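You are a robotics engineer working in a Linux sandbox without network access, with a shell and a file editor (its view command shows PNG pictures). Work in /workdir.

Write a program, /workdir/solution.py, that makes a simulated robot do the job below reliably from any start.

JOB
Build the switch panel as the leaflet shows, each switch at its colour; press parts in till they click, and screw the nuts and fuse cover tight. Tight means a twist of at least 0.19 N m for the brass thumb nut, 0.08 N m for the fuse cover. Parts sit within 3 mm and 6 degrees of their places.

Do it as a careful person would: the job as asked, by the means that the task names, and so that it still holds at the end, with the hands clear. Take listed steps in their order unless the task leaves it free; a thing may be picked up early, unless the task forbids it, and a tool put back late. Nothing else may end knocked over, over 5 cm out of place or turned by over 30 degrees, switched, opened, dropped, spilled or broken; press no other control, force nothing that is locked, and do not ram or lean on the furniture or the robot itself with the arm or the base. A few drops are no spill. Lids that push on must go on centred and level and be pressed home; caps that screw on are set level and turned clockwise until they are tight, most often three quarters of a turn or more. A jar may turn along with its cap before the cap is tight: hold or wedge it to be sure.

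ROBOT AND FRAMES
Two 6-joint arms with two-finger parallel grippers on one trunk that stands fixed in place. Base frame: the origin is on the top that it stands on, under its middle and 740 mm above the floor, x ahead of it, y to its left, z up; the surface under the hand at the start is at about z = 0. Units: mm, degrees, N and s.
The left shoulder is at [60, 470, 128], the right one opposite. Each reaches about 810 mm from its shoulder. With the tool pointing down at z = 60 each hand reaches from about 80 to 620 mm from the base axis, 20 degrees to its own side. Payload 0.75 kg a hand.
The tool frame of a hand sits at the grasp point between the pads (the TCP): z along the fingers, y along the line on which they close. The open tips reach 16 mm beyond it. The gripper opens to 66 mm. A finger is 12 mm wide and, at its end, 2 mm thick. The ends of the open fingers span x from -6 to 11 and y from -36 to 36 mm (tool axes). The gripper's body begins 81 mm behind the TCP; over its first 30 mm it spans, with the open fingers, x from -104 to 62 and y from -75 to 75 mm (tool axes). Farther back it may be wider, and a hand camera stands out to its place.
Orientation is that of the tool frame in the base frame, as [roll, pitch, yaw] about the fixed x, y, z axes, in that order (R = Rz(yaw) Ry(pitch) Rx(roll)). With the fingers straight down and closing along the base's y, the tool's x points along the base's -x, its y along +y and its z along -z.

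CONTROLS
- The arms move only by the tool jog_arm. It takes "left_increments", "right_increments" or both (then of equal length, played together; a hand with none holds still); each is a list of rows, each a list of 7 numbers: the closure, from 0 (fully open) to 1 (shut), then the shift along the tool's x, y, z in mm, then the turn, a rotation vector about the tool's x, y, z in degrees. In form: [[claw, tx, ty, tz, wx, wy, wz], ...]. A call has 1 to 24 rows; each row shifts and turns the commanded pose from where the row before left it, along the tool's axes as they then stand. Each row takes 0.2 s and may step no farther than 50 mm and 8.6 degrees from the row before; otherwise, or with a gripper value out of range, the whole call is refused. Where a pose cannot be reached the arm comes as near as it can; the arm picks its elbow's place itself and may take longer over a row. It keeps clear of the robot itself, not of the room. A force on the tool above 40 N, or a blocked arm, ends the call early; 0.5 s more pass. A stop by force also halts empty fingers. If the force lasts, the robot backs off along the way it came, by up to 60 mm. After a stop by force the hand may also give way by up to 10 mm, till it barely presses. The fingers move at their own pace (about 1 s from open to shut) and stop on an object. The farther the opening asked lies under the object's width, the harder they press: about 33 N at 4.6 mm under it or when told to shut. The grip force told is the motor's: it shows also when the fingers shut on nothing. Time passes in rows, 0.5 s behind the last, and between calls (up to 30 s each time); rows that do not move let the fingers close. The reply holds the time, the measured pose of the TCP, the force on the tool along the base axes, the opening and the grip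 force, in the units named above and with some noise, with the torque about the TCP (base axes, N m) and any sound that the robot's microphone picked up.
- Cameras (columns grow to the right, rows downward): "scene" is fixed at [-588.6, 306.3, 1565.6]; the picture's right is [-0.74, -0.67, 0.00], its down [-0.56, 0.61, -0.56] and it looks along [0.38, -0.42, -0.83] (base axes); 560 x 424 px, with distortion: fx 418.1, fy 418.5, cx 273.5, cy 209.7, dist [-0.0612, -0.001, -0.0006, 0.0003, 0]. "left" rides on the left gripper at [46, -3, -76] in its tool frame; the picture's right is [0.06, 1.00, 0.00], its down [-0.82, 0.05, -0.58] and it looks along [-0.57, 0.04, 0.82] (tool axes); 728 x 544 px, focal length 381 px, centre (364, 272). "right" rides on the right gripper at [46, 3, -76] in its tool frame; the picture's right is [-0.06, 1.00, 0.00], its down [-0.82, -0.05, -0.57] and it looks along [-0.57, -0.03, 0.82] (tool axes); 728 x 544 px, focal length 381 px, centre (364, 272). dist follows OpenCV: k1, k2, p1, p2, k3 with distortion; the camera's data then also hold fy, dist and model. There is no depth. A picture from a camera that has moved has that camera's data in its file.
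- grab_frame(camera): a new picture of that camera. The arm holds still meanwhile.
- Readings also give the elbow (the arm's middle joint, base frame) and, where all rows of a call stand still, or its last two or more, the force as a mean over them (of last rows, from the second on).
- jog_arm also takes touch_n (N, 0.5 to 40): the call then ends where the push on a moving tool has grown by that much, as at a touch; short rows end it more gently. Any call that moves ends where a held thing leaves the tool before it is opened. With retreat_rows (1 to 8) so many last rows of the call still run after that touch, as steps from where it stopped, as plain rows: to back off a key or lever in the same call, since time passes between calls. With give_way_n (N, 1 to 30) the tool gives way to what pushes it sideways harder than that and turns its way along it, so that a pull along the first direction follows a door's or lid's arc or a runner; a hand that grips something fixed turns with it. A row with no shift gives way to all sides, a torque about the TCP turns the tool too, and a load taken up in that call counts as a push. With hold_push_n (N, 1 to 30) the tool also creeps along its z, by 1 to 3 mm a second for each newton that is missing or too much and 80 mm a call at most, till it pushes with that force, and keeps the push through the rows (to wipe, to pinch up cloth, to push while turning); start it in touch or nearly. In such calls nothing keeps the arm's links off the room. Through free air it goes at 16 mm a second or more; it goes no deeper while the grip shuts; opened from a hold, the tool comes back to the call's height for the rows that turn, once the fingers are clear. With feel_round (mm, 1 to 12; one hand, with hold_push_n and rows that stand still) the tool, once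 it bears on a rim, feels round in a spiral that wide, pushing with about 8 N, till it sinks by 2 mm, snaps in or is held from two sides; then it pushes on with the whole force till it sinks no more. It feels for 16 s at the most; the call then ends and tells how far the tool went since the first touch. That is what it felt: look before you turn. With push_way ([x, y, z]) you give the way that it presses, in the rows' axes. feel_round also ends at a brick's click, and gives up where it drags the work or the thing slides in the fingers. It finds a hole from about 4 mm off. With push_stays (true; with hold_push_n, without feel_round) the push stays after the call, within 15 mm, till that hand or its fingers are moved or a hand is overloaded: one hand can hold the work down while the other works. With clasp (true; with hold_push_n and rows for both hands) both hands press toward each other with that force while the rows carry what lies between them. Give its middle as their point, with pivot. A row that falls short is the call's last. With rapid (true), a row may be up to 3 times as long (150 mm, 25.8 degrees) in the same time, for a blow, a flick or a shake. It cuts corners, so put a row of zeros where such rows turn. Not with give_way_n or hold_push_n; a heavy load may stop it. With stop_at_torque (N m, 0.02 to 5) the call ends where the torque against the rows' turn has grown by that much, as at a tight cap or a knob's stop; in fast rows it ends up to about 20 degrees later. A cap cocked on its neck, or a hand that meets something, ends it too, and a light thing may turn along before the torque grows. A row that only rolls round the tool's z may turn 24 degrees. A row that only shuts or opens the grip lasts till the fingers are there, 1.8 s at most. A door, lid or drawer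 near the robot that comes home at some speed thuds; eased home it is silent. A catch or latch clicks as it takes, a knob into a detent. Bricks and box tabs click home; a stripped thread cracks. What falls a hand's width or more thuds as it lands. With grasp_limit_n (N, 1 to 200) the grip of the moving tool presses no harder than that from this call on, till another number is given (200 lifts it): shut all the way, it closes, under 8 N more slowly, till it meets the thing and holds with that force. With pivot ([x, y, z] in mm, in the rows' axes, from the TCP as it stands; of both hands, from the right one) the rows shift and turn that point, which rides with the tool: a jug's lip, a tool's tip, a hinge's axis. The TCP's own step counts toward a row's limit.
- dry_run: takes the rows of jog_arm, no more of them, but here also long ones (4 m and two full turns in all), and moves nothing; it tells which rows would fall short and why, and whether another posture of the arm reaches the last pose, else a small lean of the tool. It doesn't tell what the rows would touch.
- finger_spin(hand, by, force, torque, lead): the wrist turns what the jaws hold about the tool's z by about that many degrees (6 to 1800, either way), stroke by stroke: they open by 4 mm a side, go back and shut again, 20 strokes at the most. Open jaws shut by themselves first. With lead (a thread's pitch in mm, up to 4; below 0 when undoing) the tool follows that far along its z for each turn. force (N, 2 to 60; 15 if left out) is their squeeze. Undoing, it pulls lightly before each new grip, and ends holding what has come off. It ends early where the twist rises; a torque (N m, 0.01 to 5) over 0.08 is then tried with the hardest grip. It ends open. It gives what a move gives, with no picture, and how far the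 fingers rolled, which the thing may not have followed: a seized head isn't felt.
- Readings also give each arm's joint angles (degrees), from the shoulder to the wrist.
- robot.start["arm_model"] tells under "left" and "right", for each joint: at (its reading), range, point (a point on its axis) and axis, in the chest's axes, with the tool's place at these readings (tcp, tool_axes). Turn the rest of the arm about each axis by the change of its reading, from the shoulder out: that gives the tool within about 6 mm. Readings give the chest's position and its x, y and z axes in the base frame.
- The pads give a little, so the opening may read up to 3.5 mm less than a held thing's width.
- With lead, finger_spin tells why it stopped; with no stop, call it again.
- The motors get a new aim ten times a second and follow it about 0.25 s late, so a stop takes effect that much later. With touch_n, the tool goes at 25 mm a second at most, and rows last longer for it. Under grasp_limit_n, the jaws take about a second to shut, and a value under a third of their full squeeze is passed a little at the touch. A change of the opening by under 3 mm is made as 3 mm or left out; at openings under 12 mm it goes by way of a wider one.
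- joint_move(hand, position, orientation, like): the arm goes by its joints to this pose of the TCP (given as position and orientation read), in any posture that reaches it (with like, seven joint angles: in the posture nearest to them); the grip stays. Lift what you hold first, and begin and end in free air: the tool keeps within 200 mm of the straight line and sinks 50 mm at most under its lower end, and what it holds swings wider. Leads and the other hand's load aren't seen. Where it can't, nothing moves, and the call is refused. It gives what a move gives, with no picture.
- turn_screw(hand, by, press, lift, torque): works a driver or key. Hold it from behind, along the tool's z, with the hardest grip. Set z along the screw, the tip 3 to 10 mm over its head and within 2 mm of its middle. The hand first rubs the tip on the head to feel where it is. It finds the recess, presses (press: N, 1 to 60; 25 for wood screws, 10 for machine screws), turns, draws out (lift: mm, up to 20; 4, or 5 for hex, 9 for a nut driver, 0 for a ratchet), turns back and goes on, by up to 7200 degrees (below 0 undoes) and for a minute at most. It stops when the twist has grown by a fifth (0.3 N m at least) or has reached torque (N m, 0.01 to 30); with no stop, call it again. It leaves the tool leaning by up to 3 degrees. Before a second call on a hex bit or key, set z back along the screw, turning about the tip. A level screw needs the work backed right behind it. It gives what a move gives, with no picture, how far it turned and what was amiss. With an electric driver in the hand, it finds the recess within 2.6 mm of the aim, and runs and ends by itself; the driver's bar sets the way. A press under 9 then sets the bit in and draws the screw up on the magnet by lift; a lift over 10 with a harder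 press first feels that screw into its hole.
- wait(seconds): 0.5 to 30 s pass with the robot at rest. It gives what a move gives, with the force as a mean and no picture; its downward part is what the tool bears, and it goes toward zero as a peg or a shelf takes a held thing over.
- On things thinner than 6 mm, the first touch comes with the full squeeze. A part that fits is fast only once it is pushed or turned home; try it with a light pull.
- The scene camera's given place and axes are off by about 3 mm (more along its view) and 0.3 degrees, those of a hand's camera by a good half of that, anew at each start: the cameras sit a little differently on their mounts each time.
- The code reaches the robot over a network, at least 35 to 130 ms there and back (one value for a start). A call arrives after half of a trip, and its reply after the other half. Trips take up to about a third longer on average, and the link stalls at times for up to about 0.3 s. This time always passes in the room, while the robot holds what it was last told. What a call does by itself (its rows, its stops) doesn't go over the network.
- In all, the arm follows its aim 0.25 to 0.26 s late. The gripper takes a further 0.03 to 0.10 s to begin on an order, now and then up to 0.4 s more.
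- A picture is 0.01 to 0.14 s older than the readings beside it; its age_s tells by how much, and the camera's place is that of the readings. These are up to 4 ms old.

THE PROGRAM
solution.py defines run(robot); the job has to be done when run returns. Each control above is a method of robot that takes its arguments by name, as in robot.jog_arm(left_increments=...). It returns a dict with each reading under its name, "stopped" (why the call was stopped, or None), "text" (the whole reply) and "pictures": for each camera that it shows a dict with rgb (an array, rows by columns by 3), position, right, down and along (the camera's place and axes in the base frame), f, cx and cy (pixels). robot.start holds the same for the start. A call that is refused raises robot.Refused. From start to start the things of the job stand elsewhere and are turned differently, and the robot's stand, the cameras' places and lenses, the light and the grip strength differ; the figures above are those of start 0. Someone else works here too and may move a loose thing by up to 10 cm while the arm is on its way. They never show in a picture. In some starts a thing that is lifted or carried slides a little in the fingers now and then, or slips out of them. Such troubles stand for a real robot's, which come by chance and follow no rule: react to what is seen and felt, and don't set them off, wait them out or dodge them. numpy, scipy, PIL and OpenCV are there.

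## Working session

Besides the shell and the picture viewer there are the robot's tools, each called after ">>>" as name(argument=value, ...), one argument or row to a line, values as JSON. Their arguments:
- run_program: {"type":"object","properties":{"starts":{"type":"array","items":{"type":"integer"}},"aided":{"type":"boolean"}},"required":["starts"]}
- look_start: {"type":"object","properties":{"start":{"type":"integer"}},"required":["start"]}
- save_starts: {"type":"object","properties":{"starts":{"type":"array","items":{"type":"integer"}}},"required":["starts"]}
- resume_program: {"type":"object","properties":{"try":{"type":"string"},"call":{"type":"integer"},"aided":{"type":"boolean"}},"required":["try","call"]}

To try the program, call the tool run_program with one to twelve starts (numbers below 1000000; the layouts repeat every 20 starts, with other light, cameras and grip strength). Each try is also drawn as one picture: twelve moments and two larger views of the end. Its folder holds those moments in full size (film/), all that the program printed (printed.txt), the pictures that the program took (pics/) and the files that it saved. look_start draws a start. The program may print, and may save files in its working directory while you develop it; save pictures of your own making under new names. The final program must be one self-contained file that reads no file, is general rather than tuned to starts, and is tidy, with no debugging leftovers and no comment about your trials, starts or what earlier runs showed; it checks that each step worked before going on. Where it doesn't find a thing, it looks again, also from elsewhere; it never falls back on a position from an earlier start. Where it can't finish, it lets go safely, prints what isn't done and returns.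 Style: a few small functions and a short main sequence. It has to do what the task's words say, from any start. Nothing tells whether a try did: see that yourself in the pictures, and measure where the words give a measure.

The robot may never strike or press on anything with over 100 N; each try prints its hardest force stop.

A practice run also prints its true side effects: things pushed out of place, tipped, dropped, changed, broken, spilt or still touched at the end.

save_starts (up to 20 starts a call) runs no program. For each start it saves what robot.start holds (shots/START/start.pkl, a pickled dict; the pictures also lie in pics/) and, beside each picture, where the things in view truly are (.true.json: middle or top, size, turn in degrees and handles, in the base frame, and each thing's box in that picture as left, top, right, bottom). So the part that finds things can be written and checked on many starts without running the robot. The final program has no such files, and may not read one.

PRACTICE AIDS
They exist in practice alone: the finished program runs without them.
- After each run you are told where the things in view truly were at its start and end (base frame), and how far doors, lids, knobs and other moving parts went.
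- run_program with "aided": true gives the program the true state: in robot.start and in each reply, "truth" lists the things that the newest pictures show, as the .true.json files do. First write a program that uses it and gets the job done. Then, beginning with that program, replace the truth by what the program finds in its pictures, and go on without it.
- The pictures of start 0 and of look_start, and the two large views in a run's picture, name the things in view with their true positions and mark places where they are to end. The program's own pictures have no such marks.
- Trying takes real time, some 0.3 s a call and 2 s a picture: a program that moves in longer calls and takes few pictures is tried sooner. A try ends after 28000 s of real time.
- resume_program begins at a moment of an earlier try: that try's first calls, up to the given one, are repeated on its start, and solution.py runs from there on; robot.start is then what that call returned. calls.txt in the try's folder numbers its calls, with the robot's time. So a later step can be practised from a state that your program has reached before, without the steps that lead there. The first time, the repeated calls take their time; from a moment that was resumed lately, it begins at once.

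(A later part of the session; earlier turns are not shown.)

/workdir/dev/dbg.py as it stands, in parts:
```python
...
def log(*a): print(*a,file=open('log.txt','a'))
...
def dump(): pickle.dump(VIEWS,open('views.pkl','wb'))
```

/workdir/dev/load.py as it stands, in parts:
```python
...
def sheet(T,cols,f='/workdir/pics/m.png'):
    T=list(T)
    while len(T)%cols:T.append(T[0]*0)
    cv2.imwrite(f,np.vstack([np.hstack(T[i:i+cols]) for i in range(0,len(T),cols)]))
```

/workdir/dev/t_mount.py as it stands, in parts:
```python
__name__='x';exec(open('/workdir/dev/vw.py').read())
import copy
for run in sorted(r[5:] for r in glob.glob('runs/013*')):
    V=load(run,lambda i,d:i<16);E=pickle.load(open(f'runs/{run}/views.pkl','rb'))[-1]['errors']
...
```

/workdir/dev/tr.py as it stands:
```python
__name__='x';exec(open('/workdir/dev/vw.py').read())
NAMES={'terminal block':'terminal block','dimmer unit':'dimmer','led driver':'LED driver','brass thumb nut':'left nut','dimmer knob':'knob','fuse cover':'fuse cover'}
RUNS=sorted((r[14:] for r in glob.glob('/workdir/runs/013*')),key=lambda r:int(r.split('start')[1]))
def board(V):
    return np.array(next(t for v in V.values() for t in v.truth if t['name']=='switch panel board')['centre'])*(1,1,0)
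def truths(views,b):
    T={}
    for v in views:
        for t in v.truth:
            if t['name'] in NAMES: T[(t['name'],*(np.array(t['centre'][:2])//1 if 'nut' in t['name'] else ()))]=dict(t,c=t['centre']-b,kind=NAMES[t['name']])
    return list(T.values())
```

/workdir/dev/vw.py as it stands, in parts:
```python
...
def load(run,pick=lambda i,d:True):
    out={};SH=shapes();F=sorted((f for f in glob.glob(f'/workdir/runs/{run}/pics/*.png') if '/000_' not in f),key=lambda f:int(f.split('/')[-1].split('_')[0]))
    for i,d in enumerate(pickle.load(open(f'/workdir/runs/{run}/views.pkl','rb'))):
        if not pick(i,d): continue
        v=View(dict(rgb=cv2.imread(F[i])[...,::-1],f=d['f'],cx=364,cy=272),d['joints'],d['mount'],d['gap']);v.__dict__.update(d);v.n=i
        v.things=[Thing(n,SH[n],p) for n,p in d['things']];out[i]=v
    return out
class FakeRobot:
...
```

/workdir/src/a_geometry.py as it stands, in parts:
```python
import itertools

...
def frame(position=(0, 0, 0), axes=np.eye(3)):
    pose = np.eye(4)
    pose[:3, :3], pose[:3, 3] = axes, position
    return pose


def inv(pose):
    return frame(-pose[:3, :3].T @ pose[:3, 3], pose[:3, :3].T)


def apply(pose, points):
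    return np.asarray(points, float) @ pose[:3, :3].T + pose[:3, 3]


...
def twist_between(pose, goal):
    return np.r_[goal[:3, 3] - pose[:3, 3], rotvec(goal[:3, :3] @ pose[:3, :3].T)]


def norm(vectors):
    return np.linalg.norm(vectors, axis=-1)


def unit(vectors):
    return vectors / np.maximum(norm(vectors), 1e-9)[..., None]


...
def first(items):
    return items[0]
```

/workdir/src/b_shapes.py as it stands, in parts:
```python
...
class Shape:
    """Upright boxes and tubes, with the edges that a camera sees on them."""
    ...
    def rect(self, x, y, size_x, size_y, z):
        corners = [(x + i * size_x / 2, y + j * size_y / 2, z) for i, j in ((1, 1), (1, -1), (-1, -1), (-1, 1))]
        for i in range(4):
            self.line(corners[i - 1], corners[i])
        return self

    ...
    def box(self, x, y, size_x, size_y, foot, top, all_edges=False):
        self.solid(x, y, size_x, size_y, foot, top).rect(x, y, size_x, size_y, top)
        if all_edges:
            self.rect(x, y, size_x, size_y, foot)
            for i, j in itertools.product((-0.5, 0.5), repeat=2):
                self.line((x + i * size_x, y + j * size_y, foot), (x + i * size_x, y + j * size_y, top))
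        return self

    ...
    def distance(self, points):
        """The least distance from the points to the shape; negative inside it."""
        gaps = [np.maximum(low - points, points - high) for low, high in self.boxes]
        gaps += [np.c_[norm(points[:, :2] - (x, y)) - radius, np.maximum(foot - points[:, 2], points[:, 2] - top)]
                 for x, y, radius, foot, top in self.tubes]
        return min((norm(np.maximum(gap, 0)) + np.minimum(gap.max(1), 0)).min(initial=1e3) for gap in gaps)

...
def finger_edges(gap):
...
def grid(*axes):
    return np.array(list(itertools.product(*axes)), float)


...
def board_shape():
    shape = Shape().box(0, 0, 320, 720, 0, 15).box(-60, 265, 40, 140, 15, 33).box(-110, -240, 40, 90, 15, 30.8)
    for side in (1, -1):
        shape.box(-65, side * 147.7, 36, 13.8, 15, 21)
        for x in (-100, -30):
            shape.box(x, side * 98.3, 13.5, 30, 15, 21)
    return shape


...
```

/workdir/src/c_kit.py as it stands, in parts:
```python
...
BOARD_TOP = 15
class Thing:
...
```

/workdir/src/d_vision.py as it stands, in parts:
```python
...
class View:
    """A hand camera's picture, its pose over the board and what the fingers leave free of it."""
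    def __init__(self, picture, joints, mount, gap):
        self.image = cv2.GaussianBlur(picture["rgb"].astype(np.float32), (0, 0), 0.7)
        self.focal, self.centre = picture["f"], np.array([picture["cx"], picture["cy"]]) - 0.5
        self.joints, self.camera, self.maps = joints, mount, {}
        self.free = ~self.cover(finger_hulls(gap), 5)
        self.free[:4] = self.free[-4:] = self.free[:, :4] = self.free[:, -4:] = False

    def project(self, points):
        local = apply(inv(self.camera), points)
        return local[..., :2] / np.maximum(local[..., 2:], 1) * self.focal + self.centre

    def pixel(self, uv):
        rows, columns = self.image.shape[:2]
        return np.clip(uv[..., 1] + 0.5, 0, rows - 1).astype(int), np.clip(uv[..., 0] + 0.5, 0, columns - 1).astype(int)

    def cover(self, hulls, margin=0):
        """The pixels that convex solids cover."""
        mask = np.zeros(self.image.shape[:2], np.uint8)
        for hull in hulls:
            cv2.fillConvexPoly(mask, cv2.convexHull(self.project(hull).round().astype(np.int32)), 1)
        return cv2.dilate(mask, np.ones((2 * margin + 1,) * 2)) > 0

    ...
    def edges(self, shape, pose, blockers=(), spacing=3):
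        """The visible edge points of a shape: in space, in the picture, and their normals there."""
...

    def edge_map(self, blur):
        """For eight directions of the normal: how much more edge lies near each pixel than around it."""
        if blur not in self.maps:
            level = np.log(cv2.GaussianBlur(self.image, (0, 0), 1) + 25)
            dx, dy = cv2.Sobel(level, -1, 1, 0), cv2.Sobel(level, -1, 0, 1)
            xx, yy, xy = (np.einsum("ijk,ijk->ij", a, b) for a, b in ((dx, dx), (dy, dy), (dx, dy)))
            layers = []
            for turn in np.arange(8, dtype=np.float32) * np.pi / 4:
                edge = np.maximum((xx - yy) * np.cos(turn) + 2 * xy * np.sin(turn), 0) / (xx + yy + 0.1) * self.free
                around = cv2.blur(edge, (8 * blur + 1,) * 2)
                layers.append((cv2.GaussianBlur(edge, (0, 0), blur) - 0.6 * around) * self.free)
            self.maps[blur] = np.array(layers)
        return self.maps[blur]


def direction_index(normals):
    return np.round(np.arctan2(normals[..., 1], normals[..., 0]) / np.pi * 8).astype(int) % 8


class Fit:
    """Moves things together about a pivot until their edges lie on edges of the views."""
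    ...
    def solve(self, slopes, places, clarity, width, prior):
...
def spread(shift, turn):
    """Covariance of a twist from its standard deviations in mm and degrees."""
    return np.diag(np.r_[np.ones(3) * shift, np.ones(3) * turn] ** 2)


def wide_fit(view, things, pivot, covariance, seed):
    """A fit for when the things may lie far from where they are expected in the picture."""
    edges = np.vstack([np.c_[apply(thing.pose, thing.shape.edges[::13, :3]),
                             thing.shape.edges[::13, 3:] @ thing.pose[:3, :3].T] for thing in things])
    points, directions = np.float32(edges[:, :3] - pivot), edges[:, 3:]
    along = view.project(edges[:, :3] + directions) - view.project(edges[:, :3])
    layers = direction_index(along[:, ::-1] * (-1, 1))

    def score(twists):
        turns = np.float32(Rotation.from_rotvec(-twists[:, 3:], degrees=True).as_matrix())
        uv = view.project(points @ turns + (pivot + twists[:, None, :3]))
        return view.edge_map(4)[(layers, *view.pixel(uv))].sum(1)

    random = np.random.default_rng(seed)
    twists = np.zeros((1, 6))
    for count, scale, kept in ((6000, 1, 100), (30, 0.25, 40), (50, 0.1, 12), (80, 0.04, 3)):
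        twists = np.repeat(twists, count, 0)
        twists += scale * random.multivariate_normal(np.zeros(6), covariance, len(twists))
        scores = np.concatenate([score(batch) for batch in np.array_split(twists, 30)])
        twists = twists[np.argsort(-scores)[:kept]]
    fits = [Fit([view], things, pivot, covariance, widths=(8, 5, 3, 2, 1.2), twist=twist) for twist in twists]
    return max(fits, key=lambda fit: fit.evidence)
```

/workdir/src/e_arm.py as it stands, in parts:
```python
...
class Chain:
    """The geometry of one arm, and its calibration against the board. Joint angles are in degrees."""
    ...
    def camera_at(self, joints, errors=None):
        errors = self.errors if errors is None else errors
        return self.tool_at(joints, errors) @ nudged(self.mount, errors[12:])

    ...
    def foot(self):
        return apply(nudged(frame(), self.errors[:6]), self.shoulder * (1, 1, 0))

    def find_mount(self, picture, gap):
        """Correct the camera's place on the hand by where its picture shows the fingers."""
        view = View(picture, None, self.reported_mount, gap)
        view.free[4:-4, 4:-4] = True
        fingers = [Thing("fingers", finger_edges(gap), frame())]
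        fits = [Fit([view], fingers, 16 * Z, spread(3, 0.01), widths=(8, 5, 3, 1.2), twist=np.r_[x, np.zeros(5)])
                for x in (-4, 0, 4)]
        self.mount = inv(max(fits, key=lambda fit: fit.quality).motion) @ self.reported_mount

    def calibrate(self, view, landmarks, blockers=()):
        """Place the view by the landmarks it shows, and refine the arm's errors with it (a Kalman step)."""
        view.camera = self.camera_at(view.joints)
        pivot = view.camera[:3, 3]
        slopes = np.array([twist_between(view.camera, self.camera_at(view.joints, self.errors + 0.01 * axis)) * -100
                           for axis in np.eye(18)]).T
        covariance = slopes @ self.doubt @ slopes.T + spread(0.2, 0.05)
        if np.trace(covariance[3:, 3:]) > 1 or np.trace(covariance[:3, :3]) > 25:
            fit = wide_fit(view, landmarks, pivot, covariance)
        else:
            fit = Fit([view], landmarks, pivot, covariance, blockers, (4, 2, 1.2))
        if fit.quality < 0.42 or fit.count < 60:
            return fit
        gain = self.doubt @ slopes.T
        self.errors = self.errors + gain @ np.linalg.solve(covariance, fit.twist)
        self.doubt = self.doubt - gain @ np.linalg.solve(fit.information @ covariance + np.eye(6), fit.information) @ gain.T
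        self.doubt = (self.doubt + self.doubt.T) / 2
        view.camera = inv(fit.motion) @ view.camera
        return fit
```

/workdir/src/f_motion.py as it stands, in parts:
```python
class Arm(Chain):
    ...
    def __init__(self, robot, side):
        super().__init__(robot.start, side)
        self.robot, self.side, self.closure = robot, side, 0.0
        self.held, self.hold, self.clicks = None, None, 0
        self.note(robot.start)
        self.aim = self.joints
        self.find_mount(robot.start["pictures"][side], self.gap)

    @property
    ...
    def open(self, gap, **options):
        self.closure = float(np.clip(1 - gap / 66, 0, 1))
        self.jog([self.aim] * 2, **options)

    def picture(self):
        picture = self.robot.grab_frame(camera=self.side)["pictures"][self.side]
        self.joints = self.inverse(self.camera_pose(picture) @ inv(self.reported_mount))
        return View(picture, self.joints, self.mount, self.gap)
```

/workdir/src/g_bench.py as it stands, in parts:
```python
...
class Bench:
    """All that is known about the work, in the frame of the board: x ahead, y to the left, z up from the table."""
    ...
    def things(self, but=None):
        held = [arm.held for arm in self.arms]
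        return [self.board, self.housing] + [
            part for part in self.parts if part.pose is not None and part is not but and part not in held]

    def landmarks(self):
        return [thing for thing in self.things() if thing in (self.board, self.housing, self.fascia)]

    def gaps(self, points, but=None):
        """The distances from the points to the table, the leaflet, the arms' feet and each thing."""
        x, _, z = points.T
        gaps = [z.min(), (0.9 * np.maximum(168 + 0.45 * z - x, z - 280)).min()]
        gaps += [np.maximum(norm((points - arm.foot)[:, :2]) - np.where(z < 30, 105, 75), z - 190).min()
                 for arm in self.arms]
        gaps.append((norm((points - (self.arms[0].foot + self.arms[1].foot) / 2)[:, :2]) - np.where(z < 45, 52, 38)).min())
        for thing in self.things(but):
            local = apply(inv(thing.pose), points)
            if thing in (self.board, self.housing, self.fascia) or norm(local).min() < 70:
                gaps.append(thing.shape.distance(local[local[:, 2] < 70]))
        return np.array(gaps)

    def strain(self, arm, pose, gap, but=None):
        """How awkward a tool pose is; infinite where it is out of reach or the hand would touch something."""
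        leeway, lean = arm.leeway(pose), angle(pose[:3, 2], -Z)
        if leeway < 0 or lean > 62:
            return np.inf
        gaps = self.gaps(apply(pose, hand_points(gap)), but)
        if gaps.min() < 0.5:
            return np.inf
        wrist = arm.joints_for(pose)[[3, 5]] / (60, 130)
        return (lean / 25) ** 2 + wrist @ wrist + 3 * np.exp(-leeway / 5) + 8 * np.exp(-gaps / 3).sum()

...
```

```bash
cd /workdir && python - <<'EOF'
import json,glob,numpy as np
for s in range(20):
    T={}
    for f in glob.glob(f'shots/{s}/pics/*.true.json'):
        L=json.load(open(f));L=L if isinstance(L,list) else L.get('things',L)
        T.update({t['name']:t for t in L})
    b=np.array(T['switch panel board']['centre'])*(1,1,0)
    l=T.get('switch panel leaflet');print(s,b[:2],l and (l['centre']-b)[:2],l and l['yaw'],[int((T[n]['centre']-b)[1]) for n in('red snap-in switch','green snap-in switch','blue snap-in switch') if n in T])
EOF
```

```text
0 [370.  10.] [282.   5.] -89.0 [215, 315, 265]
1 [270.  10.] [298.  66.] -90.0 [215, 315, 265]
2 [320.  10.] [300.  -4.] -91.0 [215, 315, 265]
3 [320.  10.] [283.   7.] -94.0 [215, 315, 265]
4 [370.  10.] [303. -63.] -91.0 [215, 315, 265]
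5 [370.  10.] [286. -73.] -87.0 [215, 315, 265]
6 [370. -40.] None None [215, 315, 265]
7 [370. -40.] [288. -29.] -91.0 [215, 315, 265]
8 [270.  10.] [287.  34.] -91.0 [215, 315, 265]
9 [270.  10.] [281.  28.] -92.0 [215, 315, 265]
10 [370. -40.] [298.  48.] -87.0 [215, 315, 265]
11 [270.  10.] [290. -20.] -87.0 [215, 315, 265]
12 [370. -40.] [294. -50.] -94.0 [215, 315, 265]
13 [370.  60.] [305.  41.] -88.0 [215, 315, 265]
14 [370.  10.] [291.   8.] -88.0 [215, 315, 265]
15 [270.  10.] [296. -57.] -91.0 [215, 315, 265]
16 [370. -40.] [296.  65.] -86.0 [215, 315, 265]
17 [320. -40.] [295.  21.] -84.0 [215, 315, 265]
18 [270.  10.] [303.  76.] -87.0 [215, 315, 265]
19 [370.  60.] [278. -15.] -88.0 [215, 315, 265]
```

```bash
cd /workdir && python - <<'EOF'
import re
def sub(f,a,b):
    s=open(f).read();assert s.count(a)==1,(f,a,s.count(a));open(f,'w').write(s.replace(a,b))
open('dev/ed.py','w').write('''def sub(f,a,b):
    import glob
    f=glob.glob('/workdir/src/'+f+'*.py')[0] if '/' not in f else f
    s=open(f).read();assert s.count(a)==1,(f,a,s.count(a));open(f,'w').write(s.replace(a,b))
def between(f,a,b,new):
    import glob
    f=glob.glob('/workdir/src/'+f+'*.py')[0] if '/' not in f else f
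    s=open(f).read();i=s.index(a);j=s.index(b,i+1) if b else len(s);open(f,'w').write(s[:i]+new+s[j:])
''')
exec(open('dev/ed.py').read())
sub('b','shape.box(-65, side * 147.7, 36, 13.8, 15, 21)','shape.box(-65, side * 147.7, 36, 13.8, 15, 21).box(50, side * 115, 50, 10, 15, 37)')
between('e','    def find_mount',None,'''    def find_mount(self, picture, gap):
        """Correct the camera's place on the hand by where its picture shows the fingers."""
        view = View(picture, None, self.reported_mount, gap)
        view.free[4:-4, 4:-4] = True
        fingers = [Thing("fingers", finger_edges(gap), frame())]
        fit = max((Fit([view], fingers, 16 * Z, spread(3, 0.01), widths=(6, 3, 1.2), twist=np.r_[shift, np.zeros(4)])
                   for shift in grid((-3, 0, 3), (-3, 0, 3))), key=lambda fit: fit.quality)
        if fit.quality > 0.68:
            self.mount = inv(fit.motion) @ self.reported_mount

    def calibrate(self, view, landmarks, blockers):
        """Place the view by the landmarks it shows, and refine the arm's errors with it (a Kalman step).

        Where they do not fit, the board may have slid: it is sought farther and farther off.
        """
        view.camera = self.camera_at(view.joints)
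        pivot = view.camera[:3, 3]
        slopes = np.array([twist_between(view.camera, self.camera_at(view.joints, self.errors + 0.01 * axis)) * -100
                           for axis in np.eye(18)]).T
        trials = []
        for attempt, slide in enumerate((0.03, 2, 5, 12)):
            doubt = self.doubt + np.diag(np.r_[1, 1, 0, 0, 0, 0.05, np.zeros(12)]) * slide ** 2
            covariance = slopes @ doubt @ slopes.T + spread(0.2, 0.05)
            if attempt or np.trace(covariance[3:, 3:]) > 0.3:
                fit = wide_fit(view, landmarks, pivot, covariance, blockers, attempt)
            else:
                fit = Fit([view], landmarks, pivot, covariance, blockers, (4, 2, 1.2))
            trials.append((fit.quality - 0.1 * bool(attempt), fit, doubt, covariance))
            if fit.quality > 0.7 or fit.count < 150:
                break
        quality, fit, doubt, covariance = max(trials, key=first)
        if quality > 0.5 and fit.count > 60:
            gain, information = doubt @ slopes.T, fit.information
            self.errors = self.errors + gain @ np.linalg.solve(covariance, fit.twist)
            doubt = doubt - gain @ np.linalg.solve(information @ covariance + np.eye(6), information) @ gain.T
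            self.doubt = (doubt + doubt.T) / 2
            view.camera = inv(fit.motion) @ view.camera
        return fit
''')
sub('d','def wide_fit(view, things, pivot, covariance, seed):','def wide_fit(view, things, pivot, covariance, blockers, seed=0):')
sub('d','Fit([view], things, pivot, covariance, widths=(8, 5, 3, 2, 1.2), twist=twist)','Fit([view], things, pivot, covariance, blockers, (8, 5, 3, 2, 1.2), twist)')
sub('f','''        self.find_mount(robot.start["pictures"][side], self.gap)
''','')
sub('f','''        return View(picture, self.joints''','''        if self.mount is self.reported_mount:
            self.find_mount(picture, self.gap)
        return View(picture, self.joints''')
between('d','    def edge_map','def direction_index','''    def gradients(self):
        """The structure tensor (xx, yy, xy) of the picture, scaled so that any clear edge counts as 1."""
        level = np.log(cv2.GaussianBlur(self.image, (0, 0), 1) + 25)
        dx, dy = cv2.Sobel(level, -1, 1, 0), cv2.Sobel(level, -1, 0, 1)
        tensor = np.array([np.einsum("ijk,ijk->ij", a, b) for a, b in ((dx, dx), (dy, dy), (dx, dy))])
        return tensor / (tensor[0] + tensor[1] + 0.1) * self.free

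    def edge_map(self, blur):
        """For eight directions of the normal: how much more edge lies near each pixel than around it."""
        xx, yy, xy = self.gradients()
        layers = [np.maximum((xx - yy) * np.cos(turn) + 2 * xy * np.sin(turn), 0)
                  for turn in np.arange(8, dtype=np.float32) * np.pi / 4]
        return self.free * np.array([cv2.GaussianBlur(edge, (0, 0), blur) - 0.6 * cv2.blur(edge, (8 * blur + 1,) * 2)
                                     for edge in layers])

    def zoomed(self, point, half=100, mm_per_pixel=0.7):
        """The part of the view around a point, at a set scale."""
        view = copy.copy(self)
        view.focal = apply(inv(self.camera), point)[2] / mm_per_pixel
        scale = view.focal / self.focal
        warp = np.c_[np.eye(2) * scale, half - scale * self.project(point)]
        view.centre = warp @ np.r_[self.centre, 1]
        view.image = cv2.warpAffine(self.image, warp, (2 * half,) * 2, borderMode=cv2.BORDER_REPLICATE)
        view.free = cv2.warpAffine(np.float32(self.free), warp, (2 * half,) * 2) > 0.9
        return view


''')
sub('d','self.joints, self.camera, self.maps = joints, mount, {}','self.joints, self.camera = joints, mount')
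sub('d','''    layers = direction_index(along[:, ::-1] * (-1, 1))
''','''    layers, edge_map = direction_index(along[:, ::-1] * (-1, 1)), view.edge_map(4)
''')
sub('d','return view.edge_map(4)[','return edge_map[')
sub('a','import itertools','import copy\nimport itertools')
sub('d','''            cv2.fillConvexPoly(mask, cv2.convexHull(self.project(hull).round().astype(np.int32)), 1)
''','''            if apply(inv(self.camera), hull)[:, 2].max() > 5:
                cv2.fillConvexPoly(mask, cv2.convexHull(self.project(hull).round().astype(np.int32)), 1)
''')
between('g','    def gaps','    def strain','''    def stands(self):
        """The feet of the arms and the post between them."""
        shape, feet = Shape(), [arm.foot[:2] for arm in self.arms]
        shape.tubes = [(*foot, radius, 0, top) for foot in feet for radius, top in ((105, 30), (75, 190))]
        shape.tubes += [(*np.mean(feet, 0), radius, 0, top) for radius, top in ((52, 45), (38, 600))]
        return shape

    def gaps(self, points, but=None):
        """The distances from the points to the table, the leaflet, the robot's stands and each thing."""
        x, _, z = points.T
        gaps = [z.min(), (0.9 * np.maximum(168 + 0.45 * z - x, z - 280)).min(), self.stands().distance(points)]
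        for thing in self.things(but):
            local = apply(inv(thing.pose), points)
            if thing in (self.board, self.housing, self.fascia) or norm(local).min() < 70:
                gaps.append(thing.shape.distance(local[local[:, 2] < 70]))
        return np.array(gaps)

''')
EOF
cat > src/h_find.py <<'EOF'


# ---------------------------------------------------------------- finding parts

def ground(points):
    """The height of the board or the table under each point."""
    return BOARD_TOP * (abs(points[..., :2]) < (160, 360)).all(-1)


def known_pixels(bench, view):
    """The pixels that show a known thing, other than the bare board."""
    hulls = [apply(thing.pose, hull) for thing in bench.things() for hull in thing.shape.hulls()][1:]
    rim = Shape().rect(0, 0, 320, 720, 0).edges[::20, :3]
    hulls += [np.array([a, b, a + Z * BOARD_TOP, b + Z * BOARD_TOP]) for a, b in zip(rim, np.roll(rim, 1, 0))]
    return view.cover(hulls + [hull.clip(None, (1e3, 1e3, 130)) for hull in bench.stands().hulls()], 5)


def clutter(bench, views):
    """The places where the views show something unknown, the clearest first."""
    xs, ys = np.arange(-290, 240, 2), np.arange(-470, 471, 2)
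    cells = grid(xs, ys, (10,)).reshape(len(xs), len(ys), 3)
    cells[..., 2] += ground(cells)
    total, weight = 0, 0.3
    for view in views:
        free, pixels = view.free & ~known_pixels(bench, view), view.pixel(view.project(cells))
        xx, yy, xy = (cv2.GaussianBlur((layer * free)[pixels], (0, 0), 5) for layer in view.gradients())
        seen = cv2.GaussianBlur(np.float32(free[pixels]), (0, 0), 5) + 1e-3
        steep = unit(view.camera[:3, 3] - cells)[..., 2] ** 4
        roundness = np.maximum(xx + yy - np.hypot(xx - yy, 2 * xy), 0) / seen
        total, weight = total + seen * steep * np.sqrt(roundness), weight + seen * steep
    heat = total / weight * ((cells[..., 0] < 165) | (abs(cells[..., 1]) > 300))
    clutter.heat = heat.copy(), weight
    places = []
    while heat.max() > 0.15 and len(places) < 20:
        places.append(cells.reshape(-1, 3)[heat.argmax()])
        heat[norm(cells - places[-1]) < 30] = 0
    return places
EOF
cat >> dev/tr.py <<'EOF'
def prep(run):
    V=load(run);b=board(V);S=[v for v in V.values() if v.tag=='survey']
    B=Bench(FakeRobot(int(run.split('start')[1])));f='/tmp/cam_%s.pkl'%run
    if not os.path.exists(f):
        for A in B.arms:
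            W=[v for v in V.values() if v.side==A.side];A.mount=W[0].mount
            if run.endswith('28') and A.side=='right': A.mount=frame(Chain(FakeRobot(0).start,'right').reported_mount[:3,3]-(.63,4.55,.72),A.mount[:3,:3])
            print(run,A.side,np.array([A.calibrate(v,B.landmarks(),B.things()).quality for v in W]))
            for v in W: A.calibrate(v,B.landmarks(),B.things())
        pickle.dump(([v.camera for v in V.values()],[(A.errors,A.mount) for A in B.arms]),open(f,'wb'))
    C,E=pickle.load(open(f,'rb'))
    for v,c in zip(V.values(),C): v.camera=c
    for A,e in zip(B.arms,E): A.errors,A.mount=e
    for p in B.parts:
        at={'red switch':(-60,215,19),'blue switch':(-60,265,19),'green switch':(-60,315,19),'outlet':(-110,-215,21),'fuse':(-110,-268,19)}.get(p.name)
        if at: p.pose=frame(at)
    return B,V,S,b
EOF
cat > dev/t_clutter.py <<'EOF'
exec(open('/workdir/dev/tr.py').read())
I=[]
for run in RUNS:
    B,V,S,b=prep(run);t=time.time();P=np.array(clutter(B,S));h,w=clutter.heat;T=truths(S,b)
    val=lambda p:h[int(p[0]+290)//2,int(p[1]+470)//2]
    K=[norm((P-t['c'])[:,:2]).argmin() for t in T]
    print(run,'%.1fs'%(time.time()-t),len(P),' '.join('%s#%d:%.2f(%d)'%(t['kind'].split()[-1],k,val(P[k]),norm((P[k]-t['c'])[:2])) for t,k in zip(T,K)))
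    im=cv2.applyColorMap(np.uint8(np.clip(h*500,0,255)),cv2.COLORMAP_INFERNO);im[w<.55]=(90,60,0)
    for t in T: cv2.circle(im,(int(t['c'][1]+470)//2,int(t['c'][0]+290)//2),12,(0,255,0))
    for p in P: cv2.circle(im,(int(p[1]+470)//2,int(p[0]+290)//2),2,(255,255,0),-1)
    I.append(im[::-1,::-1])
sheet(I,3)
EOF
python dev/t_clutter.py
```

```text
013_start6 left [0.81 0.79 0.82 0.78 0.84 0.82 0.78 0.82 0.76 0.74 0.89 0.77 0.71 0.78]
013_start6 right [0.87 0.86 0.83 0.82 0.79 0.83 0.82 0.82 0.74 0.61 0.77 0.76 0.61 0.75 0.52 0.79 0.75 0.9  0.88 0.87 0.78 0.78 0.8 ]
013_start6 0.6s 20 driver#4:0.55(18) dimmer#8:0.53(14) block#2:0.56(18) nut#7:0.54(7) nut#0:0.67(4) knob#6:0.54(8) cover#1:0.57(10)
013_start21 left [0.87 0.83 0.84 0.85 0.89 0.86 0.86 0.84 0.76 0.74 0.86 0.65]
013_start21 right [0.85 0.83 0.81 0.81 0.82 0.86 0.79 0.86 0.88 0.85 0.8  0.89 0.82 0.79 0.65 0.81 0.77 0.87 0.84 0.82 0.81 0.85]
013_start21 0.5s 20 driver#7:0.51(9) dimmer#8:0.49(15) block#0:0.66(13) nut#2:0.62(9) nut#1:0.63(6) knob#6:0.54(2) cover#5:0.56(4)
013_start22 left [0.88 0.87 0.87 0.81 0.87 0.88 0.88 0.85 0.86 0.92 0.82 0.83 0.83 0.82 0.88 0.9 ]
013_start22 right [0.85 0.82 0.85 0.79 0.81 0.83 0.87 0.83 0.86 0.85 0.9  0.87 0.9  0.81 0.78 0.88 0.84 0.86 0.91 0.89]
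013_start22 0.6s 20 driver#7:0.54(18) dimmer#4:0.56(17) block#1:0.59(14) nut#0:0.59(6) nut#2:0.58(8) knob#5:0.55(12) cover#3:0.57(8)
013_start23 left [0.89 0.87 0.89 0.86 0.9  0.89 0.86 0.84 0.87 0.9  0.83 0.82]
013_start23 right [0.85 0.86 0.86 0.8  0.79 0.84 0.84 0.83 0.73 0.73 0.79 0.77 0.86 0.87 0.72 0.77 0.83 0.86 0.8  0.86 0.85 0.75 0.75]
013_start23 0.6s 20 driver#1:0.60(15) dimmer#8:0.50(5) block#0:0.60(12) nut#2:0.60(7) nut#3:0.60(7) knob#4:0.57(1) cover#5:0.57(9)
013_start24 left [0.85 0.82 0.85 0.84 0.88 0.87 0.85 0.8  0.83 0.77 0.87 0.8  0.89 0.84]
013_start24 right [0.81 0.78 0.82 0.77 0.77 0.75 0.76 0.76 0.61 0.8  0.76 0.85 0.69 0.75 0.75 0.74 0.77 0.73 0.84 0.72 0.73]
013_start24 0.6s 20 driver#5:0.53(14) dimmer#4:0.54(7) block#0:0.68(12) nut#1:0.62(10) nut#2:0.59(2) knob#6:0.53(4) cover#3:0.56(4)
013_start28 left [0.85 0.84 0.84 0.85 0.88 0.87 0.85 0.82 0.84 0.86 0.91 0.87 0.84 0.87 0.82 0.84 0.89]
013_start28 right [0.88 0.85 0.86 0.84 0.86 0.8  0.83 0.75 0.89 0.88 0.88 0.87 0.85 0.88]
013_start28 0.6s 20 driver#0:0.66(13) dimmer#7:0.48(14) block#9:0.45(11) nut#3:0.61(2) nut#10:0.45(6) knob#6:0.53(6) cover#4:0.54(4)
013_start30 left [0.84 0.8  0.82 0.75 0.86 0.85 0.84 0.79 0.76 0.91 0.91 0.82 0.84 0.93]
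013_start30 right [0.89 0.88 0.84 0.82 0.84 0.85 0.87 0.83 0.86 0.83 0.83 0.62 0.76 0.8  0.73 0.89 0.84 0.87 0.79 0.83 0.87 0.84 0.87]
013_start30 0.6s 20 driver#3:0.55(15) dimmer#5:0.53(11) block#0:0.65(7) nut#10:0.46(10) knob#2:0.57(9) cover#1:0.59(8) nut#6:0.52(12)
013_start32 left [0.89 0.89 0.87 0.84 0.9  0.91 0.9  0.84 0.9  0.84 0.88 0.9  0.91 0.84]
013_start32 right [0.84 0.75 0.79 0.81 0.74 0.8  0.78 0.82 0.75 0.7  0.78 0.79 0.64 0.79 0.71 0.7  0.76 0.88 0.75 0.83 0.94 0.92 0.87]
013_start32 0.6s 20 driver#0:0.66(16) dimmer#5:0.54(4) block#2:0.60(10) nut#3:0.57(5) nut#8:0.50(2) knob#4:0.56(3) cover#16:0.41(4)
013_start34 left [0.86 0.86 0.89 0.88 0.89 0.83 0.78 0.77 0.85 0.94 0.92 0.77]
013_start34 right [0.87 0.86 0.86 0.83 0.84 0.84 0.81 0.81 0.93 0.87 0.78 0.89 0.87 0.83 0.94 0.9  0.84 0.8  0.83 0.81 0.75 0.88]
013_start34 0.6s 20 driver#3:0.59(13) dimmer#6:0.54(13) block#0:0.66(11) nut#1:0.64(7) nut#2:0.59(9) knob#7:0.52(4) cover#8:0.46(8)
013_start37 left [0.87 0.86 0.86 0.83 0.87 0.86 0.86 0.86 0.76 0.8  0.8  0.76 0.79 0.92]
013_start37 right [0.84 0.8  0.75 0.75 0.78 0.82 0.86 0.84 0.84 0.67 0.74 0.73 0.76 0.72 0.78 0.9  0.83 0.73 0.77 0.82 0.82 0.72 0.76]
013_start37 0.6s 20 driver#0:0.63(16) dimmer#9:0.50(7) block#4:0.56(14) nut#7:0.52(10) nut#2:0.62(4) knob#3:0.61(11) cover#1:0.62(8)
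```

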